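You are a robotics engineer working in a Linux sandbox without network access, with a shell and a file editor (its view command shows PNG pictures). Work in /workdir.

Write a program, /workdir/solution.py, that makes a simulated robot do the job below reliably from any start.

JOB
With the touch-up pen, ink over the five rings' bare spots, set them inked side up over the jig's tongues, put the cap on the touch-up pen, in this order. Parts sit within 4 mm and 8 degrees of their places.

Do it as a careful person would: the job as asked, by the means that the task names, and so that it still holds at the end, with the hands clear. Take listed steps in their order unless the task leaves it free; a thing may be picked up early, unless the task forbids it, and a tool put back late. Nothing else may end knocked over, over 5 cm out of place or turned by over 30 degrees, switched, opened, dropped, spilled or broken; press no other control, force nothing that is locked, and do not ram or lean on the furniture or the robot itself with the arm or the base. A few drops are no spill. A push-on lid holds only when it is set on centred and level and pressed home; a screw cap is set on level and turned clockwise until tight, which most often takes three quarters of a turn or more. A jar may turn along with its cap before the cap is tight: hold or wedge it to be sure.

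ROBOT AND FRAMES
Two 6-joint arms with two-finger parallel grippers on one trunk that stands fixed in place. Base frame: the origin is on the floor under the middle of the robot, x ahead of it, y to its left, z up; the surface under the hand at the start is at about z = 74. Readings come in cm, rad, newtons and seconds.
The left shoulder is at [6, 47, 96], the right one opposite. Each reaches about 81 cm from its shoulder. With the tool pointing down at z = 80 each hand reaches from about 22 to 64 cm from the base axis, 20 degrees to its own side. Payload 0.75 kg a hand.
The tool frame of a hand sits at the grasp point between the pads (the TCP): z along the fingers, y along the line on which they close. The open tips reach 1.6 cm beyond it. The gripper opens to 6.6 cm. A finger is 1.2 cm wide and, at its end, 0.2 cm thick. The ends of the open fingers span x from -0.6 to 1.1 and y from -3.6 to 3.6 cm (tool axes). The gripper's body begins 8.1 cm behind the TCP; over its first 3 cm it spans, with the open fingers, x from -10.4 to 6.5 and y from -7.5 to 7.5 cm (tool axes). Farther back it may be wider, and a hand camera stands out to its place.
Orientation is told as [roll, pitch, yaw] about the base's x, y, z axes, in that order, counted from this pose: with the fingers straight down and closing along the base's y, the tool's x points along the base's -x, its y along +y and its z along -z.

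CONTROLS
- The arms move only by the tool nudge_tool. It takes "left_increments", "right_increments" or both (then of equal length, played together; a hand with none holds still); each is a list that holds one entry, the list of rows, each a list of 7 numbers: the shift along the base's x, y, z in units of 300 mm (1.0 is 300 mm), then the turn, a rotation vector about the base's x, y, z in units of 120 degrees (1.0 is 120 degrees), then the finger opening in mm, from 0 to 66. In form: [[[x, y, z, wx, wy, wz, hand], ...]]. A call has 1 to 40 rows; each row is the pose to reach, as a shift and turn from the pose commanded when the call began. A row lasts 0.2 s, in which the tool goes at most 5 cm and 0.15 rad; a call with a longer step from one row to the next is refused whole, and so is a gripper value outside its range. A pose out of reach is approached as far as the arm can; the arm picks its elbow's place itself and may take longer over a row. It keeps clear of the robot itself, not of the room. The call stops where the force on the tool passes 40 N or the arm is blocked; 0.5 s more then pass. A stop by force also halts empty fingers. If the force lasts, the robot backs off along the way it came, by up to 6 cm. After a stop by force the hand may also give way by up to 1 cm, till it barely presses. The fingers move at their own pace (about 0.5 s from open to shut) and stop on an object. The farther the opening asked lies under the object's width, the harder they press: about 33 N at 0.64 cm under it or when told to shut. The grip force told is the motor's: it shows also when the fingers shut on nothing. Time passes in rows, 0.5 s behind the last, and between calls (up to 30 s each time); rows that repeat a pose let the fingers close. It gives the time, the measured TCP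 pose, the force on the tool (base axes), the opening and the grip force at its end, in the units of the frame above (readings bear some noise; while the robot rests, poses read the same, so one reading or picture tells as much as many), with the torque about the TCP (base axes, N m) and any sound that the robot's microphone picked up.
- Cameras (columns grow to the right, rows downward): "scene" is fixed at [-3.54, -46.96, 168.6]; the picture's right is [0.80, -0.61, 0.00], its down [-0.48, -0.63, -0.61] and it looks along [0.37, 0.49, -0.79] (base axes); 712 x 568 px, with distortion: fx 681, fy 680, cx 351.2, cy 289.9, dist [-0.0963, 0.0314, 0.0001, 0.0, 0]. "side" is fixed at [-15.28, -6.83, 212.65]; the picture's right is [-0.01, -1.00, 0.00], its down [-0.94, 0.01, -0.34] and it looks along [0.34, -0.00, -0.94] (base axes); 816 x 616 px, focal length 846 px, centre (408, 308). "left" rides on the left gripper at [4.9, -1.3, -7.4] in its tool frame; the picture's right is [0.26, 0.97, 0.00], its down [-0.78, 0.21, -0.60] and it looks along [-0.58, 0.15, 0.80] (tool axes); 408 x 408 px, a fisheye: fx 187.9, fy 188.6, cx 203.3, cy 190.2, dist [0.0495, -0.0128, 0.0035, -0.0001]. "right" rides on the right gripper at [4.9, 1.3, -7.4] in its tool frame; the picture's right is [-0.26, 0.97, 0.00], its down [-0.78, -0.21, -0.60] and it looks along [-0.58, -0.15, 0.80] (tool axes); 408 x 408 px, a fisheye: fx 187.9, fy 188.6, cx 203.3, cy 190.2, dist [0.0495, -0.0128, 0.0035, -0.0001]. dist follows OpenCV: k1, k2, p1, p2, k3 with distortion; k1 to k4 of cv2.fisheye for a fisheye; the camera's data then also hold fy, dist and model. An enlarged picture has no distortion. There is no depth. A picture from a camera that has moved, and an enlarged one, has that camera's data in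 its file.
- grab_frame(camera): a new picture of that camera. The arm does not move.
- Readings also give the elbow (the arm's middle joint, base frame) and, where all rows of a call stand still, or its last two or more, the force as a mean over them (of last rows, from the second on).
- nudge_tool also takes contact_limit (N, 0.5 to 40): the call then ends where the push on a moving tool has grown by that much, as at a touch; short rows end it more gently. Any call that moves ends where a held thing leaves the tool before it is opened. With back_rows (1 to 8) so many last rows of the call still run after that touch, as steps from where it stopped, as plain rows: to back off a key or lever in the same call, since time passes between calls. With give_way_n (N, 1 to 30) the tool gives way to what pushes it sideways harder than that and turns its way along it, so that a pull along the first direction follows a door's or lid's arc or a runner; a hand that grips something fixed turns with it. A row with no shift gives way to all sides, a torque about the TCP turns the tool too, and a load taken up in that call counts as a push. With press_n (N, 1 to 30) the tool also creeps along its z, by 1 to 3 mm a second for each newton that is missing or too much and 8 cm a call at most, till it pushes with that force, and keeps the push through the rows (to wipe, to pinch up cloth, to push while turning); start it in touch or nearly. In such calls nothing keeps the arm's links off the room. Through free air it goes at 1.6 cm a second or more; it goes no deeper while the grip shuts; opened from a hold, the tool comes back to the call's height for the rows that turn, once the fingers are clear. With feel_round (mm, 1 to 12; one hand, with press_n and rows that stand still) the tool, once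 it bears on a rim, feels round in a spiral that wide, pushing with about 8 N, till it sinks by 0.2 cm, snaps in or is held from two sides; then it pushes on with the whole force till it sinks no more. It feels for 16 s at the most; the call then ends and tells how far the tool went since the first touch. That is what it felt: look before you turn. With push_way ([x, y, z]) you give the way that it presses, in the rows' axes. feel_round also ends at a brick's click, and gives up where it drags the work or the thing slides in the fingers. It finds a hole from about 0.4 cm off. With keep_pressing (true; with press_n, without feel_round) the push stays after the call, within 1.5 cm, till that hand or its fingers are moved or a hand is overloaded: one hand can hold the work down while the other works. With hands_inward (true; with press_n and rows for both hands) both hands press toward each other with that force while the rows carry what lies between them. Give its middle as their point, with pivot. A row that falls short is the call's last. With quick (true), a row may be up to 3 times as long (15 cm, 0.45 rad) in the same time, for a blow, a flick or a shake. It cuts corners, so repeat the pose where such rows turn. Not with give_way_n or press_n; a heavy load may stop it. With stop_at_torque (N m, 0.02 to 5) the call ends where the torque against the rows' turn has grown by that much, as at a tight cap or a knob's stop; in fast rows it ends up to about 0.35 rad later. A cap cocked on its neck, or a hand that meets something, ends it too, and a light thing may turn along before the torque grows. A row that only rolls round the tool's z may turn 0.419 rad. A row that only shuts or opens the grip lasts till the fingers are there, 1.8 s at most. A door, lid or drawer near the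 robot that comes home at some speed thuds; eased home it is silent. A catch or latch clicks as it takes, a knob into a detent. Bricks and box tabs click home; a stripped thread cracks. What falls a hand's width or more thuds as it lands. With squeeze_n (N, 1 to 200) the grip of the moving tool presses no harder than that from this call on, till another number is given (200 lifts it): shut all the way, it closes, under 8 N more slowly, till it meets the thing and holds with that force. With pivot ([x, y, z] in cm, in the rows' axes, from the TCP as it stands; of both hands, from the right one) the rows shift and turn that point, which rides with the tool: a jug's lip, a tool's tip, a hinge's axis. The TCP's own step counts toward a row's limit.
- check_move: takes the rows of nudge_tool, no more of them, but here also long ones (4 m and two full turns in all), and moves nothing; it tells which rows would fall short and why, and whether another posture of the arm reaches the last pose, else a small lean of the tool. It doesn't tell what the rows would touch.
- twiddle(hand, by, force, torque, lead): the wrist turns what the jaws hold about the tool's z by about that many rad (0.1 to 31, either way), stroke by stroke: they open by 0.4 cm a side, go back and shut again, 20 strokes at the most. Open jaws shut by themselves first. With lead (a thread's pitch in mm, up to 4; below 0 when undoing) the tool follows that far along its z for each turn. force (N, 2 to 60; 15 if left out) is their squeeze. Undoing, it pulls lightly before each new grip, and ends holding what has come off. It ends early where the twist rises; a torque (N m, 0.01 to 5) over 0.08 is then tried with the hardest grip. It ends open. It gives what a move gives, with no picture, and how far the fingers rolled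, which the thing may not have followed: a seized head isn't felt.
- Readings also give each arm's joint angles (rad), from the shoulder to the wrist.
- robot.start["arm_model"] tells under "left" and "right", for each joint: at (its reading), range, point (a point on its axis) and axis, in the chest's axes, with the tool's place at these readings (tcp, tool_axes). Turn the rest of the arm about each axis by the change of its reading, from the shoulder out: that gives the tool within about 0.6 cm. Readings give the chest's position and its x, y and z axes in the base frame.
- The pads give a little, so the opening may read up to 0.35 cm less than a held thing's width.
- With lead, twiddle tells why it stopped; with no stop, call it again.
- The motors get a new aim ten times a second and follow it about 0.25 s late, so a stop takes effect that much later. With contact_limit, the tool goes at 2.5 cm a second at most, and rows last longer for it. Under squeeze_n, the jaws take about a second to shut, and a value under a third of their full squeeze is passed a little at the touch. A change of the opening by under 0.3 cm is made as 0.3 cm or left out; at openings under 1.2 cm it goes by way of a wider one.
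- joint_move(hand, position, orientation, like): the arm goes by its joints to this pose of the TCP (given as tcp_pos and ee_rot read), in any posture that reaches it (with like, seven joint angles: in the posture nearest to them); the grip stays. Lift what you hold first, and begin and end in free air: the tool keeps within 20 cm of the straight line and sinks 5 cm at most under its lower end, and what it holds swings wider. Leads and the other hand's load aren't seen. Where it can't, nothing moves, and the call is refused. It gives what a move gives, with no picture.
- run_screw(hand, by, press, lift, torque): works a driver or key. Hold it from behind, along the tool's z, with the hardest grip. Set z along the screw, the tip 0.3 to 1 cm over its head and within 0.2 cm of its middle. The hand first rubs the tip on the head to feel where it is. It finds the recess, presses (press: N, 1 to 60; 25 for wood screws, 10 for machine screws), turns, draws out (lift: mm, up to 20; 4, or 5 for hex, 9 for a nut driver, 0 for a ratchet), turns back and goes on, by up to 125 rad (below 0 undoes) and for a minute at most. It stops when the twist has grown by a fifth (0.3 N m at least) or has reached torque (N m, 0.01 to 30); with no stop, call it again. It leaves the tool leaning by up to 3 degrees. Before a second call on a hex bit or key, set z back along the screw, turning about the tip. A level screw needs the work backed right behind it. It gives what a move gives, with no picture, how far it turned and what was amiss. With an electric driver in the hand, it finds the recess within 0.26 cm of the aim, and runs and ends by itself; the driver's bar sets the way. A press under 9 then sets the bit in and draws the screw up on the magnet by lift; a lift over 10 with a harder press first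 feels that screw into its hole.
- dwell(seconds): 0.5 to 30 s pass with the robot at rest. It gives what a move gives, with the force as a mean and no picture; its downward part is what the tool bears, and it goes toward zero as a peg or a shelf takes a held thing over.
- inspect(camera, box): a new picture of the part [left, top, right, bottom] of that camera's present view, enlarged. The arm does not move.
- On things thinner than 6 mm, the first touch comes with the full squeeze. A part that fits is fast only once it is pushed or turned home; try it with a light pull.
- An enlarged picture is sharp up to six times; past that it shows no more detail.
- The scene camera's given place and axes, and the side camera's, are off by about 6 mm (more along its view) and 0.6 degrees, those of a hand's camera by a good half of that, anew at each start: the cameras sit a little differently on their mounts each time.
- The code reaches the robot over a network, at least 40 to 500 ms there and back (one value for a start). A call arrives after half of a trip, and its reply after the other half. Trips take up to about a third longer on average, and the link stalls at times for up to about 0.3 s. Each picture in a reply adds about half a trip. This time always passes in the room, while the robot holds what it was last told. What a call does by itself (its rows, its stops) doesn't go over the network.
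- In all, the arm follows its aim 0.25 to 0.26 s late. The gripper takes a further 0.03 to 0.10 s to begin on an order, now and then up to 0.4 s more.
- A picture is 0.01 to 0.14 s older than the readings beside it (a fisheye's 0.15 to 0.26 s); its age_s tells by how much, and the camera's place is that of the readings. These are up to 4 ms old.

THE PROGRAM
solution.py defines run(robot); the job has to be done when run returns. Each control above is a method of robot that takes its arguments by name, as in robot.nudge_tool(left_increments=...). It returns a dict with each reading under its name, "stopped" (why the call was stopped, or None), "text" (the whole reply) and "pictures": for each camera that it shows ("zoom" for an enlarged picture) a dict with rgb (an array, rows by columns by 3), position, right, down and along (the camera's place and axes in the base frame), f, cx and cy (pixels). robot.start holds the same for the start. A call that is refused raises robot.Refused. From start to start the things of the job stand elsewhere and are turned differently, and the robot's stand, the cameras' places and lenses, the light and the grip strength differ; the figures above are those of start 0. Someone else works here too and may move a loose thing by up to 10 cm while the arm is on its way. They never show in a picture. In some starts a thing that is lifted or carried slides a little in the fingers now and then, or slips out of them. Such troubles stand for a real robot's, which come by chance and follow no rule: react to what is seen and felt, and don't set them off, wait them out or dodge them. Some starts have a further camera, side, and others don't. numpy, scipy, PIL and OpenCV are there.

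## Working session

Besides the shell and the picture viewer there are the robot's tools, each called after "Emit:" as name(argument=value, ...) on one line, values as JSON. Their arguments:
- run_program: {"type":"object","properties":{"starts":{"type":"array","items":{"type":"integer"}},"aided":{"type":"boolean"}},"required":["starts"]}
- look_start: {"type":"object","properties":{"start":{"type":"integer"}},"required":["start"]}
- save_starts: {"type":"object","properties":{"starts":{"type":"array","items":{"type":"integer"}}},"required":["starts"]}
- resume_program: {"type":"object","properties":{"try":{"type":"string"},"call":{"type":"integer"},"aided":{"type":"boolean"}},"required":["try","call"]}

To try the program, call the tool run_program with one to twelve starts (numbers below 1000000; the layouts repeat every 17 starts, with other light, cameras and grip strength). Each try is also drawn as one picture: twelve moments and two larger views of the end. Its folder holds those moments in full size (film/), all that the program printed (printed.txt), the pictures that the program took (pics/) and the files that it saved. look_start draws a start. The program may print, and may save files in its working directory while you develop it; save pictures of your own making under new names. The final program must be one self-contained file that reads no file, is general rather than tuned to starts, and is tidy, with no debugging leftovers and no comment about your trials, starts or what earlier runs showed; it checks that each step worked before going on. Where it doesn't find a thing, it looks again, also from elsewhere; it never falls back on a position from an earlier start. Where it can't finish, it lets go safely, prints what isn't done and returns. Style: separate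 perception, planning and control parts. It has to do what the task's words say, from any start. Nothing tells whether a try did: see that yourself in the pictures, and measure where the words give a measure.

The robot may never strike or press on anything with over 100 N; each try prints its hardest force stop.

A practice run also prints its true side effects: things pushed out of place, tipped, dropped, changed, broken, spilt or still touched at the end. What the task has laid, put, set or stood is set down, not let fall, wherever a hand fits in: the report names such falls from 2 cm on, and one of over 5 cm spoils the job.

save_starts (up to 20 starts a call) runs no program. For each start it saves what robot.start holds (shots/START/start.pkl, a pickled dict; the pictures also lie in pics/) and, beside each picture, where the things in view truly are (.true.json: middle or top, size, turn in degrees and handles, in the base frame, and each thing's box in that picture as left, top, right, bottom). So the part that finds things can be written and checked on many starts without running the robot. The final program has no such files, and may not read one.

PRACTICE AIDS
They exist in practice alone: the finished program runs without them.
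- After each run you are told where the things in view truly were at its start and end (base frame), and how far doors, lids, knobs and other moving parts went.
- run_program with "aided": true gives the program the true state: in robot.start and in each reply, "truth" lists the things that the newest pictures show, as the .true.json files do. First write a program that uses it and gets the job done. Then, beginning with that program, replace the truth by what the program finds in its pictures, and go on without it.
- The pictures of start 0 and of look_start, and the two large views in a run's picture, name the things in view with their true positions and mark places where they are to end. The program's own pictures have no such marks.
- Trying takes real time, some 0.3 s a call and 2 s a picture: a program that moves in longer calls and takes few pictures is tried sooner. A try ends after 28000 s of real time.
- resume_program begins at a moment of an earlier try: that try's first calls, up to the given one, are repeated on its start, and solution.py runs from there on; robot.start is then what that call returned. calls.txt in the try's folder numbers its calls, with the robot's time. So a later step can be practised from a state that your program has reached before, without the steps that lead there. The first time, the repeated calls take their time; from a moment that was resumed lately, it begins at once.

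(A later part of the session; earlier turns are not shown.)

```bash
cd /workdir; wc -l src/*.py; cat tools/exp.py; cat solution.py | head -30; ls
```

```text
   225 src/a_geometry.py
   655 src/b_perception.py
   400 src/c_planning.py
   292 src/d_control.py
   773 src/e_job.py
  2345 total
from dev import *
@runner
def run(robot):
    job=load_job(robot,'039_start2','dropped.pkl'); room=job.room; room.pen_foot=None
    pen=job.pen; pen.lost_at=flat_pose(36,-28,0)
    for k in range(8):
        step=job.next_step(); job.log(step)
        if step[0].__name__ in('stage','take_to_ink'): break
        try: step[0](*step[1:])
        except Trouble as t: print(t); job.recover()
import sys; sys.path.insert(0,'/workdir/tools')
from exp import run
pics
runs
shots
solution.py
src
start0
tools
```

```bash
cd /workdir; cat src/e_job.py
```

```text
from d_control import *  # DEV


# ======================================================================================
# The job
# ======================================================================================

class Lookout:
    """Finds the things with the hand cameras and keeps the room up to date."""

    # Heading and tilt in degrees, then the camera's distance back, height and shift along the jig.
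    JIG_VIEWS = ((15, 10, 14, 32, 2), (55, 20, 16, 26, 8), (-10, 20, 16, 24, 10), (10, 35, 14, 20, 6),
                 (35, 5, 8, 26, 10), (85, 12, 8, 25, 12), (-30, 10, 10, 28, 14), (45, 35, 12, 17, 0),
                 (20, 15, 10, 18, 12), (60, 25, 14, 20, -4))

    def __init__(self, room, arms):
        self.room, self.arms = room, arms
        self.views = []

    def use(self, arm):
        for other in self.arms:
            if other is not arm:
                other.park()
        return arm

    def jig_view(self, arm, middle, heading, tilt, back, height, shift):
        tool = arm.planner.overlook(middle + (0, arm.side * shift, 0), -arm.side * np.radians(heading),
                                    np.radians(tilt), back, height)
        if tool is None:
            return None
        arm.travel(tool)
        return arm.look()

    def first_sighting(self, arm):
        """Search for the jig with an arm that is not calibrated yet."""
        middles = [(x, y, TABLE) for x in (50, 40, 60) for y in (10, 22, -2, 34, -14)]
        if self.room.jig is None:
            guesses, looks = [], [(np.array(middle), self.JIG_VIEWS[0]) for middle in middles]
        else:
            guesses, looks = [self.room.jig], [(self.room.jig[:3, 3], spec) for spec in self.JIG_VIEWS]
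        for middle, spec in looks:
            view = self.jig_view(arm, middle, *spec)
            fit = Jig.detect(view, guesses) if view else Fit(None)
            if fit.score > 0.82:
                return view, fit
        raise Trouble("the jig was not found")

    def calibrate(self, arm):
        """Calibrate an arm on the jig and its own fingertips; gives the pictures taken for it."""
        model = self.use(arm).model
        model.reset(self.room.jig)
        view, fit = self.first_sighting(arm)
        model.learn_jig(view.q, fit.pose, fit.covariance)
        known, self.room.jig = self.room.jig, model.jig
        views = [view]
        for spec in self.JIG_VIEWS[1:]:
            view = self.jig_view(arm, model.jig[:3, 3], *spec)
            if view is None:
                continue
            views.append(view)
            if len(model.sightings) < 4:
                fit = Jig.detect(view, [model.jig])
            else:
                fit = Jig.fit(view, model.jig, np.r_[[0.5] * 3, [0.02] * 3], (8, 4, 2.5, 2))
            if fit.score > 0.75 and fit.count > 60:
                model.learn_jig(view.q, fit.pose, fit.covariance)
            if len(model.sightings) >= 5 and not model.tips:
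                self.sight_fingers(arm)
        if len(model.sightings) < 6:
            self.room.jig = known
            raise Trouble(f"the {arm.hand} camera saw too little of the jig")
        self.room.jig = model.jig
        return [view.seen_from(model.tool(view.q), model.mount) for view in views]

    @staticmethod
    def sight_fingers(arm):
        view = arm.look(apply(arm.tool, box_corners((-1, -3.8, 0), (1, 3.8, Fingers.REACH))))
        fit = Fingers.locate(view)
        if fit.score > 0.75:
            arm.model.learn_tips(Fingers.TIPS, apply(inverse(view.tool) @ fit.pose, Fingers.TIPS))

    def sweep(self, near, half=None):
        """Pictures of the table from above, beginning near a pose; with half, of squares twice as wide."""
        places = [flat_pose(x, self.room.jig[1, 3] + y, 0) for x in (31, 45, 59) for y in range(-48, 49, 16)]
        for place in sorted([near, *filter(self.room.open_table, places)], key=lambda p: distance(p, near)):
            point = np.r_[place[:2, 3], TABLE]
            costs = [(*arm.planner.viewpoint(point, 28, 10 * arm.width, arm.load, 0.2), arm) for arm in self.arms]
            cost, tool, arm = min(costs, key=lambda entry: entry[0] + entry[2].parked)
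            if tool is not None:
                self.use(arm).travel(tool)
                yield arm.look(half and point + box_corners((-half, -half, 0), (half, half, 0)))

    def close_view(self, arm, place, corners, away, slant):
        self.use(arm).travel(arm.planner.viewpoint(apply(place, corners).mean(0), away, 10 * arm.width, arm.load, slant)[1])
        return arm.look(apply(place, corners))

    def nearest_arm(self, place):
        return min(self.arms, key=lambda arm: np.linalg.norm(arm.chain.shoulder - place[:3, 3]) + 8 * arm.parked)

    def find_holder(self, views):
        """Take the holder from the first picture that shows it, checked by a close look."""
        for view in views:
            fit = Holder.detect(view)
            if fit.score > 0.75 and self.room.open_table(fit.pose):
                view = self.close_view(self.arms[1], fit.pose, Holder.CORNERS, 26, 0.45)
                fit = Holder.detect(view)
                if fit.score > 0.75:
                    self.room.holder = flat_pose(*fit.pose[:2, 3], yaw_of(fit.pose))
                    return
        raise Trouble("the pen holder was not found")

    def rings_in(self, view):
        return [fit.pose for fit in Ring.detect(view) if self.room.open_table(fit.pose)]

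    def examine(self, place):
        """A close look at a ring: a Part with its bare spot, or None if no ring lies there."""
        part = None
        for slant in (0.2, 0.5):
            view = self.close_view(self.nearest_arm(place), place, 1.6 * Ring.CORNERS, 18, slant)
            for seen in self.rings_in(view):
                if distance(seen, place) < 2.5:
                    spot = Ring.spot(view, seen)
                    part = Part(seen, spot)
                    if spot is not None:
                        return part
        return part

    def find_rings(self, views):
        """Add the rings that the pictures show until there is one for each tongue."""
        rings = self.room.rings
        for group in views:
            places = [place for view in group for place in self.rings_in(view)]
            tried = []
            for place in sorted(places, key=lambda p: p[1, 3]):
                if len(rings) < len(Jig.TONGUES) and all(distance(place, p) > 2.5 for p in tried + [r.pose for r in rings]):
                    tried.append(place)
                    rings += filter(None, [self.examine(place)])
            if len(rings) == len(Jig.TONGUES):
                break
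        gaps = [np.zeros(5) if r.spot is None else np.linalg.norm(Ring.SPOTS - r.spot[:2], axis=1) for r in rings]
        for k, tongue in zip(*linear_sum_assignment(np.reshape(gaps, (-1, 5)))):
            rings[k].tongue = tongue
        if len(rings) < len(Jig.TONGUES):
            raise Trouble("not all rings were found")

    def survey(self):
        """Calibrate each arm that is not yet, then find the holder and the rings."""
        room = self.room
        for arm in self.arms:
            if not arm.calibrated:
                self.views += self.calibrate(arm)
                arm.calibrated = True
        views, self.views = self.views, []
        right_end = room.jig @ pose((-10, -30, 0))
        if room.holder is None:
            self.find_holder(itertools.chain(views[::-1], self.sweep(right_end)))
        self.find_rings(itertools.chain([views], ([view] for view in self.sweep(right_end))))

    def find_holder_again(self, arm):
        last, self.room.holder = self.room.holder, None
        try:
            arm.rise()
            self.find_holder(self.sweep(last))
        except Trouble:
            self.room.holder = last
            raise

    def find_pen(self, arm, near):
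        """Search the table for the lying pen; close looks from two sides have to show it."""
        corners = box_corners((-1, -2.5, -2), (1, 2.5, Pen.LENGTH + 2))
        for view in self.sweep(near, 15):
            places = [fit.pose for fit in Pen.detect_lying(view) if self.room.open_table(fit.pose @ pose(8 * UP))]
            for place in places[:2]:
                for away, slant in ((24, 0.4), (20, 0.1)):
                    fits = [fit for fit in Pen.detect_lying(self.close_view(arm, place, corners, away, slant))
                            if fit.score > 0.45 and distance(fit.pose, place) < 3]
                    note('  lying pen',[(round(f.score,2),f.pose[:2,3]) for f in fits])  # DEV
                    if not fits:
                        break
                    place = fits[0].pose
                else:
                    self.room.pen_foot, self.room.pen_place = None, place
                    return
        raise Trouble("the pen was not found again")

    def sits(self, view, tongue):
        """The pose of the ring that rests level round a tongue, or None."""
        seat = self.room.seat(tongue)
        fit = Ring.track(view, seat, 0.3, 0.05)
        miss = difference(fit.pose, seat)
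        note('  sits %.2f %d'%(fit.score,fit.count),np.round(miss*[10,10,10,57,57,57],1))  # DEV
        if fit.score > 0.55 and fit.count > 20 and np.linalg.norm(miss[:3]) < 0.55 and np.linalg.norm(miss[3:5]) < 0.09:
            return seat
        return None

    def check_seat(self, ring):
        """Look whether a ring is on its tongue."""
        seat = self.room.seat(ring.tongue)
        ring.seated = self.sits(self.close_view(self.nearest_arm(seat), seat, 2 * Ring.CORNERS, 18, 0.15), ring.tongue) is not None
        ring.lost = not ring.seated
        if ring.seated:
            ring.pose = seat

    def find_ring_again(self, ring):
        """Search from a ring's last place outward for a ring that is not accounted for."""
        if distance(ring.pose, self.room.seat(ring.tongue)) < 4:
            self.check_seat(ring)
        others = [other.pose for other in self.room.rings if other is not ring]
        for view in self.sweep(ring.pose) if ring.lost else ():
            for place in sorted(self.rings_in(view), key=lambda p: distance(p, ring.pose)):
                part = all(distance(place, other) > 2 for other in others) and self.examine(place)
                if part and (part.spot is not None or ring.spot is not None):
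                    ring.pose, ring.lost, ring.staged, ring.failed_grips = part.pose, False, False, []
                    if part.spot is not None and (ring.spot is None or np.linalg.norm(part.spot - ring.spot) < 0.5):
                        ring.spot, ring.clean_looks = part.spot, 0
                    return
        if ring.lost:
            raise Trouble("a ring was not found again")


class PenWork:
    """Taking the pen, inking, capping and putting it back, all with one arm."""

    SLIDE = 8.4
    CAP_HOME = Holder.SOCKET - CappedPen.END

    def __init__(self, room, lookout, arm):
        self.room, self.lookout, self.arm = room, lookout, arm
        self.kind, self.grip, self.first_grip, self.heading = Pen, None, PEN_GRIP, None
        self.capped, self.lost_at, self.nearer = False, None, 0.0
        self.presses = self.put_backs = self.searches = 0

    def hold(self, grip):
        self.grip, self.arm.load = grip, None if grip is None else pen_points(grip)

    @property
    def askew(self):
        """Whether the pen has slid or swung so far in the fingers that it should be taken anew."""
        return self.grip is not None and np.linalg.norm((self.grip - self.first_grip)[:3, 3]) > 1.2

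    def check_hold(self):
        """Forget a pen that has left the fingers."""
        if self.grip is not None:
            self.arm.grip(0)
            if self.arm.width < 0.6:
                self.lost_at = self.arm.tool @ self.grip
                self.hold(None)
                if distance(self.lost_at, self.room.holder @ pose(Holder.HOLE)) < 2:
                    self.room.pen_foot = Holder.HOLE - self.kind.END

    def look(self, points=(), kinds=()):
        """An enlarged picture of some points and the pen's front; brings the grip up to date.

        The picture that it gives leaves the pen out. Given kinds, it tells which of them is held.
        """
        arm, kinds = self.arm, kinds or [self.kind]
        front = apply(arm.tool @ self.grip @ pose(self.kind.END), box_corners((-0.7, -0.7, -0.3), (0.7, 0.7, 5.0)))
        view = seen = arm.look(np.r_[front, np.reshape(points, (-1, 3))], 3)
        fit = max((kind.track(view, self.grip) for kind in kinds), key=lambda fit: fit.score)
        if fit.score < 0.62:
            wide = arm.look(apply(arm.tool @ self.grip, box_corners((-3, -1, -3.5), (3, 1, 7))))
            for found in [kind.detect_held(wide, self.grip) for kind in kinds]:
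                if found.score > fit.score:
                    fit, seen = found, wide
        note('  pen %.2f lean %.1f'%(fit.score,np.degrees(Pen.lean(fit.pose))),np.round(apply(inverse(fit.pose),(0,0,0)),2),'w',arm.width)  # DEV
        if fit.score < 0.5:
            raise Trouble("the pen is not seen in the fingers")
        self.hold(fit.pose)
        if len(kinds) > 1:
            self.kind = CappedPen if Pen.wears_cap(seen, fit.pose) else Pen
        return view.without(apply(view.tool @ self.grip, self.kind.CORNERS))

    def sight_holder(self):
        """Correct the holder's place by a picture, which it gives; Trouble if it has been moved."""
        room, arm = self.room, self.arm
        view = arm.look(apply(room.holder, 1.1 * Holder.CORNERS))
        if self.grip is not None:
            view = view.without(apply(arm.tool @ self.grip, Pen.HULL))
        fit = max((Holder.fit(view, levelled(room.holder), slack) for slack in (0.3, 0.7, 1.4)), key=lambda fit: fit.score)
        note('  holder %.2f %d'%(fit.score,fit.count),np.round(10*difference(fit.pose,room.holder),1))  # DEV
        if fit.score < 0.6 or fit.count < 35:
            self.lookout.find_holder_again(arm)
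            raise Trouble("the pen holder had moved")
        room.holder = fit.pose
        return view

    def upright(self, point, grip=None):
        """The tool pose that stands the nib's end on a point of the holder's frame."""
        holder = self.room.holder
        return pen_pose(apply(holder, point), self.grip if grip is None else grip, yaw_of(holder) + self.heading)

    def plan_heading(self, grip, feet, liked=None):
        _, self.heading = self.arm.planner.pen_heading(grip, feet, liked)
        if self.heading is None:
            raise Trouble("the pen holder is out of reach")

    def take(self, leans, feet):
        """Draw the pen out of the holder, with the fingers at one of these slants to it."""
        arm, room, foot = self.lookout.use(self.arm), self.room, self.room.pen_foot
        feet = [foot, *feet]
        grips = [Pen.in_fingers(np.radians(lean), self.SLIDE) for lean in leans]
        grip = min(grips, key=lambda g: arm.planner.pen_heading(g, feet)[0] + 8 * abs(Pen.lean(g) - Pen.lean(grips[0])))
< truncated lines 303-442 >
                    return self.lay_down(place)

    @property
    def nib(self):
        """The nib's middle in the tool frame; the touches tell how much nearer it is than it looks."""
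        nib = apply(self.grip, Pen.NIB)
        return nib + self.nearer * unit(self.arm.model.mount[:3, 3] - nib)

    def nib_to(self, point):
        """The present tool pose, shifted so that the nib's end is at a point."""
        return shifted(self.arm.tool, point + Pen.BALL * UP - apply(self.arm.tool, self.nib))

    def sight_ring(self, ring, slack=0.4):
        """Correct a ring's place by a picture, which it gives; Trouble if the ring is not there."""
        view = self.look(apply(ring.pose, 1.1 * Ring.CORNERS))
        fit = Ring.track(view, levelled(ring.pose), slack)
        if fit.score < 0.8:
            fit = Ring.track(view, levelled(ring.pose), slack, 0.1)
        if fit.score < 0.7 or fit.count < 30:
            ring.lost = True
            raise Trouble("a ring is not where it was")
        ring.pose = fit.pose
        return view

    def nib_over(self, ring):
        """The nib's height over a ring's top."""
        return apply(inverse(ring.pose) @ self.arm.tool, self.nib)[2] - Ring.THICK - Pen.BALL

    def bare_rest(self, ring):
        """Lift the nib off a ring and give the points of its spot that are still bare, and their area."""
        arm = self.arm
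        if self.nib_over(ring) < 0.5:
            arm.line(raised(arm.tool, 0.8))
        for ahead in (0.5, 1.0, 1.6):
            outward = unit(-arm.tool[:3, 0] * (1, 1, 0))
            arm.line(self.nib_to(apply(ring.pose, ring.spot) + 1.5 * UP + ahead * outward))
            view = self.sight_ring(ring)
            if view.shows(apply(ring.pose, ring.spot + box_corners((-0.25, -0.25, 0), (0.25, 0.25, 0)))).all():
                self.trace(view, ring, Ring.still_bare(view, ring.pose, ring.spot)[1])  # DEV
                return Ring.still_bare(view, ring.pose, ring.spot)
        raise Trouble("the pen hides the bare spot")

    def draw(self, ring, patch):
        """One light stroke over a bare patch, given in the ring's frame."""
        arm = self.arm
        start, end = stroke_over(patch, ring.pose[:3, :3].T @ arm.tool[:3, 2])
        arm.line(self.nib_to(apply(ring.pose, start) + 0.7 * UP))
        self.sight_ring(ring)
        arm.settle(self.nib_to(apply(ring.pose, start) + 0.4 * UP), 0.1, self.nib, 0.2, np.inf, 6)
        for firm in (1.5, 1.5, 2.5):
            arm.lower(self.nib, apply(ring.pose, start) + (Pen.BALL - 0.3) * UP, firm, 0.08)
            self.sight_ring(ring)
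            note('   touch',np.round(10*(apply(arm.tool,self.nib)-Pen.BALL*UP-apply(ring.pose,start)),1),'F',arm.force[2],'nearer %.2f'%self.nearer)  # DEV
            if self.nib_over(ring) < 0.16:
                break
        self.nearer = np.clip(self.nearer - 0.8 * self.nib_over(ring), -0.3, 0.4)
        heavy = arm.force[2] + 3.5
        for _ in range(5):
            miss = (apply(ring.pose, end) - apply(arm.tool, self.nib)) * (1, 1, 0)
            if np.linalg.norm(miss) < 0.06 or arm.force[2] > heavy:
                break
            arm.inch(self.nib, unit(miss) * min(np.linalg.norm(miss), 0.13))

    def ink(self, ring):
        """Stroke over a ring's spot until a picture shows no bare metal there."""
        arm = self.lookout.use(self.arm)
        _, tool = arm.planner.nib_on(ring.pose, self.grip)
        if tool is None:
            ring.staged = False
            raise Trouble("the pen does not reach a ring")
        arm.travel(raised(tool, 2.5))
        self.sight_ring(ring, 0.6)
        for strokes in range(10):
            patch, area = self.bare_rest(ring)
            clean = area < 0.002 + 0.0007 * strokes + 0.002 * ring.clean_looks
            ring.clean_looks = ring.clean_looks + 1 if clean else 0
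            if clean or self.askew:
                arm.line(raised(arm.tool, 2.0))
                return
            self.draw(ring, patch)
        raise Trouble("a spot stays bare")


class RingWork:
    """Picking rings up and setting them down, with either arm."""

    SQUEEZE = 25

    def __init__(self, room, lookout):
        self.room, self.lookout = room, lookout
        self.arm = self.ring = self.grip = self.place = self.taken_at = None
        self.tries = 0

    def hold(self, grip):
        self.grip, self.arm.load = grip, None if grip is None else ring_points(grip)

    def check_hold(self):
        """Forget a ring that has left the fingers."""
        if self.grip is not None:
            self.arm.grip(0)
            if self.arm.width < 2.0:
                self.forget(TABLE)
                self.ring.lost = True

    def forget(self, height):
        below = self.arm.tool @ self.grip
        self.ring.pose = flat_pose(*below[:2, 3], yaw_of(below), height)
        self.hold(None)

    def sight_lying(self, slack):
        ring = self.ring
        fit = Ring.track(self.arm.look(apply(ring.pose, 1.3 * Ring.CORNERS)), levelled(ring.pose), slack)
        note('  lying %.2f %d'%(fit.score,fit.count),np.round(10*difference(fit.pose,ring.pose),1))  # DEV
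        if fit.score < 0.75 or fit.count < 25:
            ring.lost = True
            raise Trouble("a ring is not where it was")
        ring.pose = fit.pose

    def sight_held(self, points=()):
        """Bring the grip up to date; gives the picture, with the ring left out."""
        arm = self.arm
        view = arm.look(np.r_[apply(arm.tool @ self.grip, 1.1 * Ring.CORNERS), np.reshape(points, (-1, 3))])
        fit = Ring.track(view, view.tool @ self.grip, 0.25, 0.04)
        note('  held %.2f %d'%(fit.score,fit.count),np.round(difference(fit.pose,view.tool @ self.grip)*[10,10,10,57,57,57],1),arm.width)  # DEV
        if fit.score < 0.6 or fit.count < 20:
            raise Trouble("the ring is not seen in the fingers")
        self.hold(inverse(view.tool) @ fit.pose)
        return view.without(apply(fit.pose, 1.08 * Ring.CORNERS))

    def pick(self, arm, ring, number, place):
        """Take a ring by two opposite sides, in order to bring it to a place or else to its tongue."""
        self.arm, self.ring, self.place, self.tries = self.lookout.use(arm), ring, place, 0
        _, grip, arm.opening = Planner.GRIPS[number]
        ring.failed_grips.append(number)
        arm.travel(raised(levelled(ring.pose) @ inverse(grip), 3.0))
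        self.sight_lying(0.5)
        arm.line(raised(ring.pose @ inverse(grip), 1.1))
        self.sight_lying(0.3)
        arm.pinch(ring.pose @ inverse(grip), np.ptp(apply(grip, Ring.CORNERS)[:, 1]), self.SQUEEZE)
        self.hold(grip)
        self.taken_at = arm.tool
        arm.line(raised(arm.tool, 2.0), 0.9)
        self.sight_held()

    def deliver(self):
        self.tries += 1
        if self.tries > 3:
            self.give_back()
        elif self.place is None:
            self.seat()
        else:
            self.set_down()

    def give_back(self):
        """Lay the held ring down where it was taken, by touch alone."""
        self.arm.travel(raised(self.taken_at, 4.0))
        self.arm.lower(Fingers.TIPS, apply(self.taken_at, Fingers.TIPS), 2.0, 0.2)
        self.ring.lost = True
        self.let_go(TABLE)

    def set_down(self):
        """Lay the held ring on the table."""
        arm, ring, place = self.arm, self.ring, self.place
        arm.travel(raised(place @ inverse(self.grip), 2.5))
        self.sight_held()
        arm.line(raised(place @ inverse(self.grip), 0.6))
        arm.lower(self.grip[:3, 3], place[:3, 3] - 0.5 * UP, 2.0, 0.15)
        self.let_go(TABLE)
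        self.sight_lying(0.5)
        ring.staged, ring.failed_grips = True, []

    def let_go(self, height):
        arm = self.arm
        arm.ease()
        self.forget(height)
        arm.grip(10 * arm.width + 12)
        arm.line(raised(arm.tool, 3.5), 0.9)

    def sight_seat(self):
        """The ring's seat and how the ring is held, from one picture."""
        room, tongue = self.room, self.ring.tongue
        view = self.sight_held(apply(room.jig, Jig.TONGUES[tongue] + box_corners((-4, -9, 0), (4, 9, 3))))
        fit = Jig.fit(view, room.jig, np.r_[[0.25] * 3, [0.004] * 3], (8, 4, 2.5, 2))
        seat = fit.pose @ inverse(room.jig) @ room.seat(tongue)
        note('  seat %.2f %d'%(fit.score,fit.count),np.round(10*difference(seat,room.seat(tongue)),1))  # DEV
        return seat if fit.score > 0.55 else room.seat(tongue)

    def seat(self):
        """Lower the held ring over its tongue till it rests on the posts."""
        arm, ring = self.arm, self.ring
        seat = self.room.seat(ring.tongue)
        _, tool = arm.planner.ring_at(seat, self.grip, 10 * arm.width, ("jig",), SEAT_LEANS)
        arm.travel(tool if tool is None else raised(tool, 3.0))
        leaning = inverse(seat) @ tool @ self.grip
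        over = Jig.TOP[2] - Jig.REST
        seat = self.sight_seat()
        arm.line(raised(seat @ leaning @ inverse(self.grip), over + 0.6))
        seat = self.sight_seat()
        arm.settle(raised(seat @ leaning @ inverse(self.grip), over + 0.3), 0.08, self.grip[:3, 3], 0.2, 0.02)
        arm.lower(self.grip[:3, 3], seat[:3, 3] - 0.6 * UP, 3.0, 0.15)
        note('  down',np.round(difference(arm.tool@self.grip,seat)*[10,10,10,57,57,57],1),arm.force)  # DEV
        short = (arm.tool @ self.grip)[2, 3] - seat[2, 3] - 2 * np.linalg.norm(leaning[:2, 2])
        if short > (0.4 if self.tries == 1 else Jig.SHOULDER[2] - Jig.REST + 0.1):
            raise Trouble("a ring did not go down over its tongue")
        ring.lost = True
        self.let_go(seat[2, 3])
        if self.lookout.sits(arm.look(apply(seat, 1.5 * Ring.CORNERS)), ring.tongue) is None:
            raise Trouble("a ring does not rest on its seat")
        ring.seated, ring.lost = True, False


class Job:
    """Does whichever step the state of things asks for, and tries again after trouble."""

    MOST_STEPS, MOST_TROUBLES, MOST_IN_A_ROW = 160, 30, 8

    def __init__(self, robot):
        self.room = Room()
        self.arms = [Arm(robot, hand, self.room) for hand in HANDS]
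        self.lookout = Lookout(self.room, self.arms)
        self.pen = PenWork(self.room, self.lookout, self.arms[1])
        self.hands = RingWork(self.room, self.lookout)

    def fetch(self, ring, pen_planner=None):
        """Pick a ring up for its next stage: its tongue, or a better place on the table."""
        plan = plan_carry(self.room, [arm.planner for arm in self.arms], ring, pen_planner)
        if plan is None:
            ring.lost = True
            raise Trouble("a ring is out of reach")
        planner, number, place = plan
        note('  plan',ring.tongue,planner is self.arms[0].planner and 'left' or 'right',number,None if place is None else place[:2,3])  # DEV
        self.hands.pick(next(arm for arm in self.arms if arm.planner is planner), ring, number, place)

    def stage(self, ring):
        """See to it that a ring lies where the pen reaches it."""
        pen = self.pen
        if pen.arm.planner.nib_on(ring.pose, PEN_GRIP if pen.grip is None else pen.grip)[0] <= DETOUR:
            ring.staged = True
        elif pen.grip is not None:
            pen.put_back()
        else:
            self.fetch(ring, pen.arm.planner)

    def next_step(self):
        """The next step and what it works on; empty when the job is done."""
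        room, pen = self.room, self.pen
        if len(room.rings) < len(Jig.TONGUES):
            return self.lookout.survey,
        if self.hands.grip is not None:
            return self.hands.deliver,
        if pen.lost_at is not None:
            return pen.find_again,
        if room.pen_place is not None:
            return pen.take_up,
        if pen.askew and pen.kind is Pen:
            return pen.put_back,
        rings = sorted(room.rings, key=lambda ring: ring.troubles)
        for ring in rings:
            if ring.lost or ring.spot is None:
                ring.lost = True
                return self.lookout.find_ring_again, ring
        bare = sorted((ring for ring in rings if not ring.inked), key=lambda ring: ring.clean_looks)
        for ring in bare:
            if not ring.staged:
                return self.stage, ring
        if bare:
            return (pen.take_to_ink,) if pen.grip is None else (pen.ink, bare[0])
        for ring in rings:
            if not ring.seated:
                return (self.fetch, ring) if pen.grip is None else (pen.put_back,)
        if not pen.capped:
            return (pen.take_to_cap,) if pen.grip is None else (pen.cap,)
        return () if pen.grip is None else (pen.put_back,)

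    def recover(self):
        """Find out what the hands still hold and bring them into free air."""
        self.hands.check_hold()
        self.pen.check_hold()
        for arm in self.arms:
            if not arm.parked:
                arm.rise()

    def work(self):
        troubles = in_a_row = 0
        for _ in range(self.MOST_STEPS):
            step = ()
            try:
                if in_a_row:
                    self.recover()
                step = self.next_step()
                if not step or troubles > self.MOST_TROUBLES or in_a_row > self.MOST_IN_A_ROW:
                    return
                self.log(step)  # DEV
                step[0](*step[1:])
                in_a_row = 0
            except Trouble as trouble:
                print(f"Trying again: {trouble}.")
                note('TROUBLE',trouble,[f.name for f in __import__('traceback').extract_tb(trouble.__traceback__)][1:])  # DEV
                troubles, in_a_row = troubles + 1, in_a_row + 1
                for ring in step[1:]:
                    ring.troubles += 1

    def finish(self):
        """Empty the hands, park the arms and tell what is left undone."""
        pen, rings = self.pen, self.room.rings
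        for release in (pen.put_back, pen.put_back, pen.give_up, pen.give_up):
            try:
                self.recover()
                if self.hands.grip is not None:
                    self.hands.give_back()
                if pen.grip is not None:
                    release()
                for arm in self.arms:
                    arm.park()
                break
            except Trouble as trouble:
                print(f"While clearing up: {trouble}.")
        count = len(Jig.TONGUES)
        checks = {f"{count - sum(ring.inked for ring in rings)} rings not inked": sum(ring.inked for ring in rings) == count,
                  f"{count - sum(ring.seated for ring in rings)} rings not on the jig": sum(ring.seated for ring in rings) == count,
                  "the pen not capped": pen.capped, "the pen not in its holder": self.room.pen_foot is not None and pen.lost_at is None}
        undone = [text for text, done in checks.items() if not done]
        print("Not done: " + ", ".join(undone) + "." if undone else "Done.")


def run(robot):
    job = Job(robot)
    try:
        job.work()
    finally:
        job.finish()
```

```bash
cd /workdir; sed -n 300,445p src/e_job.py
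```

```text
        feet = [foot, *feet]
        grips = [Pen.in_fingers(np.radians(lean), self.SLIDE) for lean in leans]
        grip = min(grips, key=lambda g: arm.planner.pen_heading(g, feet)[0] + 8 * abs(Pen.lean(g) - Pen.lean(grips[0])))
        self.plan_heading(grip, feet)
        arm.opening = 44.0
        arm.travel(self.upright(foot, grip) @ pose((0, 0, -8)))
        self.sight_holder()
        arm.line(self.upright(foot, grip) @ pose((0, 0, -0.5)))
        self.sight_holder()
        arm.settle(self.upright(foot, grip), 0.1, height=0.25, twist=0.05)
        arm.grip(0, 5, squeeze_n=200)
        if not 0.7 < arm.width < 1.6:
            self.lost_at = room.holder
            self.let_go()
            raise Trouble("the fingers did not get the pen")
        room.pen_foot, self.first_grip, self.nearer, self.put_backs = None, grip, 0.0, 0
        self.hold(grip)
        arm.line(raised(arm.tool, 8.0), 0.9)
        self.look(kinds=[Pen, CappedPen] if foot[0] < 0 else ())

    def take_to_ink(self):
        self.take((30,), [Holder.HOLE])

    def take_to_cap(self):
        self.take((12, 20, 30), [Holder.HOLE, self.CAP_HOME])

    def let_go(self):
        self.arm.grip(44)
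        self.hold(None)
        self.arm.line(self.arm.tool @ pose((0, 0, -8)))

    @property
    def end(self):
        return apply(self.grip, self.kind.END)

    def aim_at(self, mouth):
        """Bring the pen's lower end just over a point of the holder's frame."""
        arm = self.lookout.use(self.arm)
        mouth = mouth - self.kind.END
        arm.travel(self.upright(mouth + 2.0 * UP))
        for height in (0.8, 0.4):
            self.look()
            self.sight_holder()
            arm.line(self.upright(mouth + height * UP))
        arm.settle(self.upright(mouth + 0.3 * UP), 0.08, self.end, 0.2, 0.03)

    def put_back(self):
        """Stand the pen in its hole. A capped one keeps its heading, so that the cap's clip finds its
        slot; if that does not help, it goes into the cap's socket."""
        room = self.room
        self.put_backs += 1
        well, rim = (Holder.SOCKET, Holder.LOW) if self.capped and self.put_backs > 2 else (Holder.HOLE, Holder.HIGH)
        foot = well - self.kind.END
        if self.heading is None:
            self.plan_heading(self.grip, [foot + UP])
        tips = apply(inverse(room.holder) @ self.upright(foot), finger_points(4.4))[:, 2].min()
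        short = max(rim + 0.5 - tips, 0) * UP
        note('  put_back foot',foot,short)  # DEV
        if self.kind is Pen:
            self.plan_heading(self.grip, [foot + short], self.heading)
        self.aim_at(np.r_[well[:2], rim])
        slack = min(1.2, (rim - well[2]) / 3)
        if not self.arm.insert(self.upright(foot + short), apply(self.grip, self.kind.WIDEST), slack):
            raise Trouble("the pen did not go into its hole")
        room.pen_foot, self.lost_at = foot, room.holder
        self.let_go()
        if not Holder.holds(self.sight_holder(), room.holder, foot):
            raise Trouble("the pen does not stand in its holder")
        self.lost_at = None

    def cap(self):
        """Push the pen into the cap, which stands open end up in its socket, till it snaps home."""
        arm = self.arm
        if self.kind is Pen:
            self.plan_heading(self.grip, [Holder.HOLE, self.CAP_HOME], self.heading)
        self.aim_at(Holder.SOCKET + (Holder.CAP_LENGTH if self.kind is Pen else Holder.LOW - Holder.SOCKET[2]) * UP)
        arm.heard = ""
        if not arm.insert(self.upright(self.CAP_HOME), self.end, 0.6):
            raise Trouble("the pen did not go into its cap")
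        tool = arm.tool
        arm.press(24)
        self.presses += 1
        if "snap" in arm.heard:
            self.kind, self.capped = CappedPen, True
        arm.line(raised(tool, 7.0), 0.9)
        self.look(kinds=[Pen, CappedPen])
        self.capped = self.kind is CappedPen and (self.capped or self.presses > 1)
        if not self.capped:
            raise Trouble("the cap did not snap home")

    def find_again(self):
        """Find a pen that has left the fingers: standing in the holder, or lying on the table."""
        room = self.room
        self.arm.opening, room.pen_place = 44.0, None
        self.searches += 1
        if self.searches % 2 and distance(self.lost_at, room.holder) < 8:
            self.lookout.close_view(self.arm, room.holder, Holder.CORNERS, 30, 0.5)
            view = self.sight_holder()
            feet = [foot for foot in (Holder.HOLE - self.kind.END, self.CAP_HOME) if Holder.holds(view, room.holder, foot)]
            room.pen_foot = feet[0] if feet else None
            if feet:
                self.lost_at = None
                return
        if not self.capped:
            self.lookout.find_pen(self.arm, self.lost_at)
        self.lost_at = None

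    def take_up(self):
        """Take the pen off the table, to put it back or first to lay it where it is better reached."""
        arm, room = self.lookout.use(self.arm), self.room
        self.lost_at, plan = room.pen_place, plan_rescue(room, arm.planner)
        if plan is None:
            raise Trouble("the pen lies out of reach")
        grip, place = plan
        note('  rescue',np.degrees(Pen.lean(grip)),apply(inverse(grip),(0,0,0)),None if place is None else place[:3,2:].T)  # DEV
        arm.opening = 30.0
        arm.travel(raised(room.pen_place @ inverse(grip), 3.0))
        arm.line(raised(room.pen_place @ inverse(grip), 1.6))
        arm.pinch(room.pen_place @ inverse(grip), 2 * Pen.RADIUS - 0.1, 200)
        room.pen_place = self.lost_at = self.heading = None
        self.first_grip, self.put_backs = PEN_GRIP, 0
        self.hold(grip)
        arm.line(raised(arm.tool, 2.5), 0.9)
        if place is not None:
            self.lay_down(place)

    def lay_down(self, place):
        arm = self.arm
        tool = place @ inverse(self.grip)
        arm.travel(raised(tool, 2.5))
        arm.line(raised(tool, 0.8))
        arm.lower(Fingers.TIPS, apply(tool, Fingers.TIPS) - 0.6 * UP, 2.0, 0.15)
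        arm.ease()
        self.lost_at = place
        arm.grip(22)
        self.hold(None)
        arm.line(raised(arm.tool, 3.5), 0.9)

    def give_up(self):
        """Lay the held pen on the table, as flat as its grip allows."""
        for slope in np.radians([0, 15, 30, 45, 60]):
            for place in pen_places(self.arm.tool, slope):
                if self.arm.planner.pen_at(place, self.grip, True) < DETOUR:
                    return self.lay_down(place)

    @property
```

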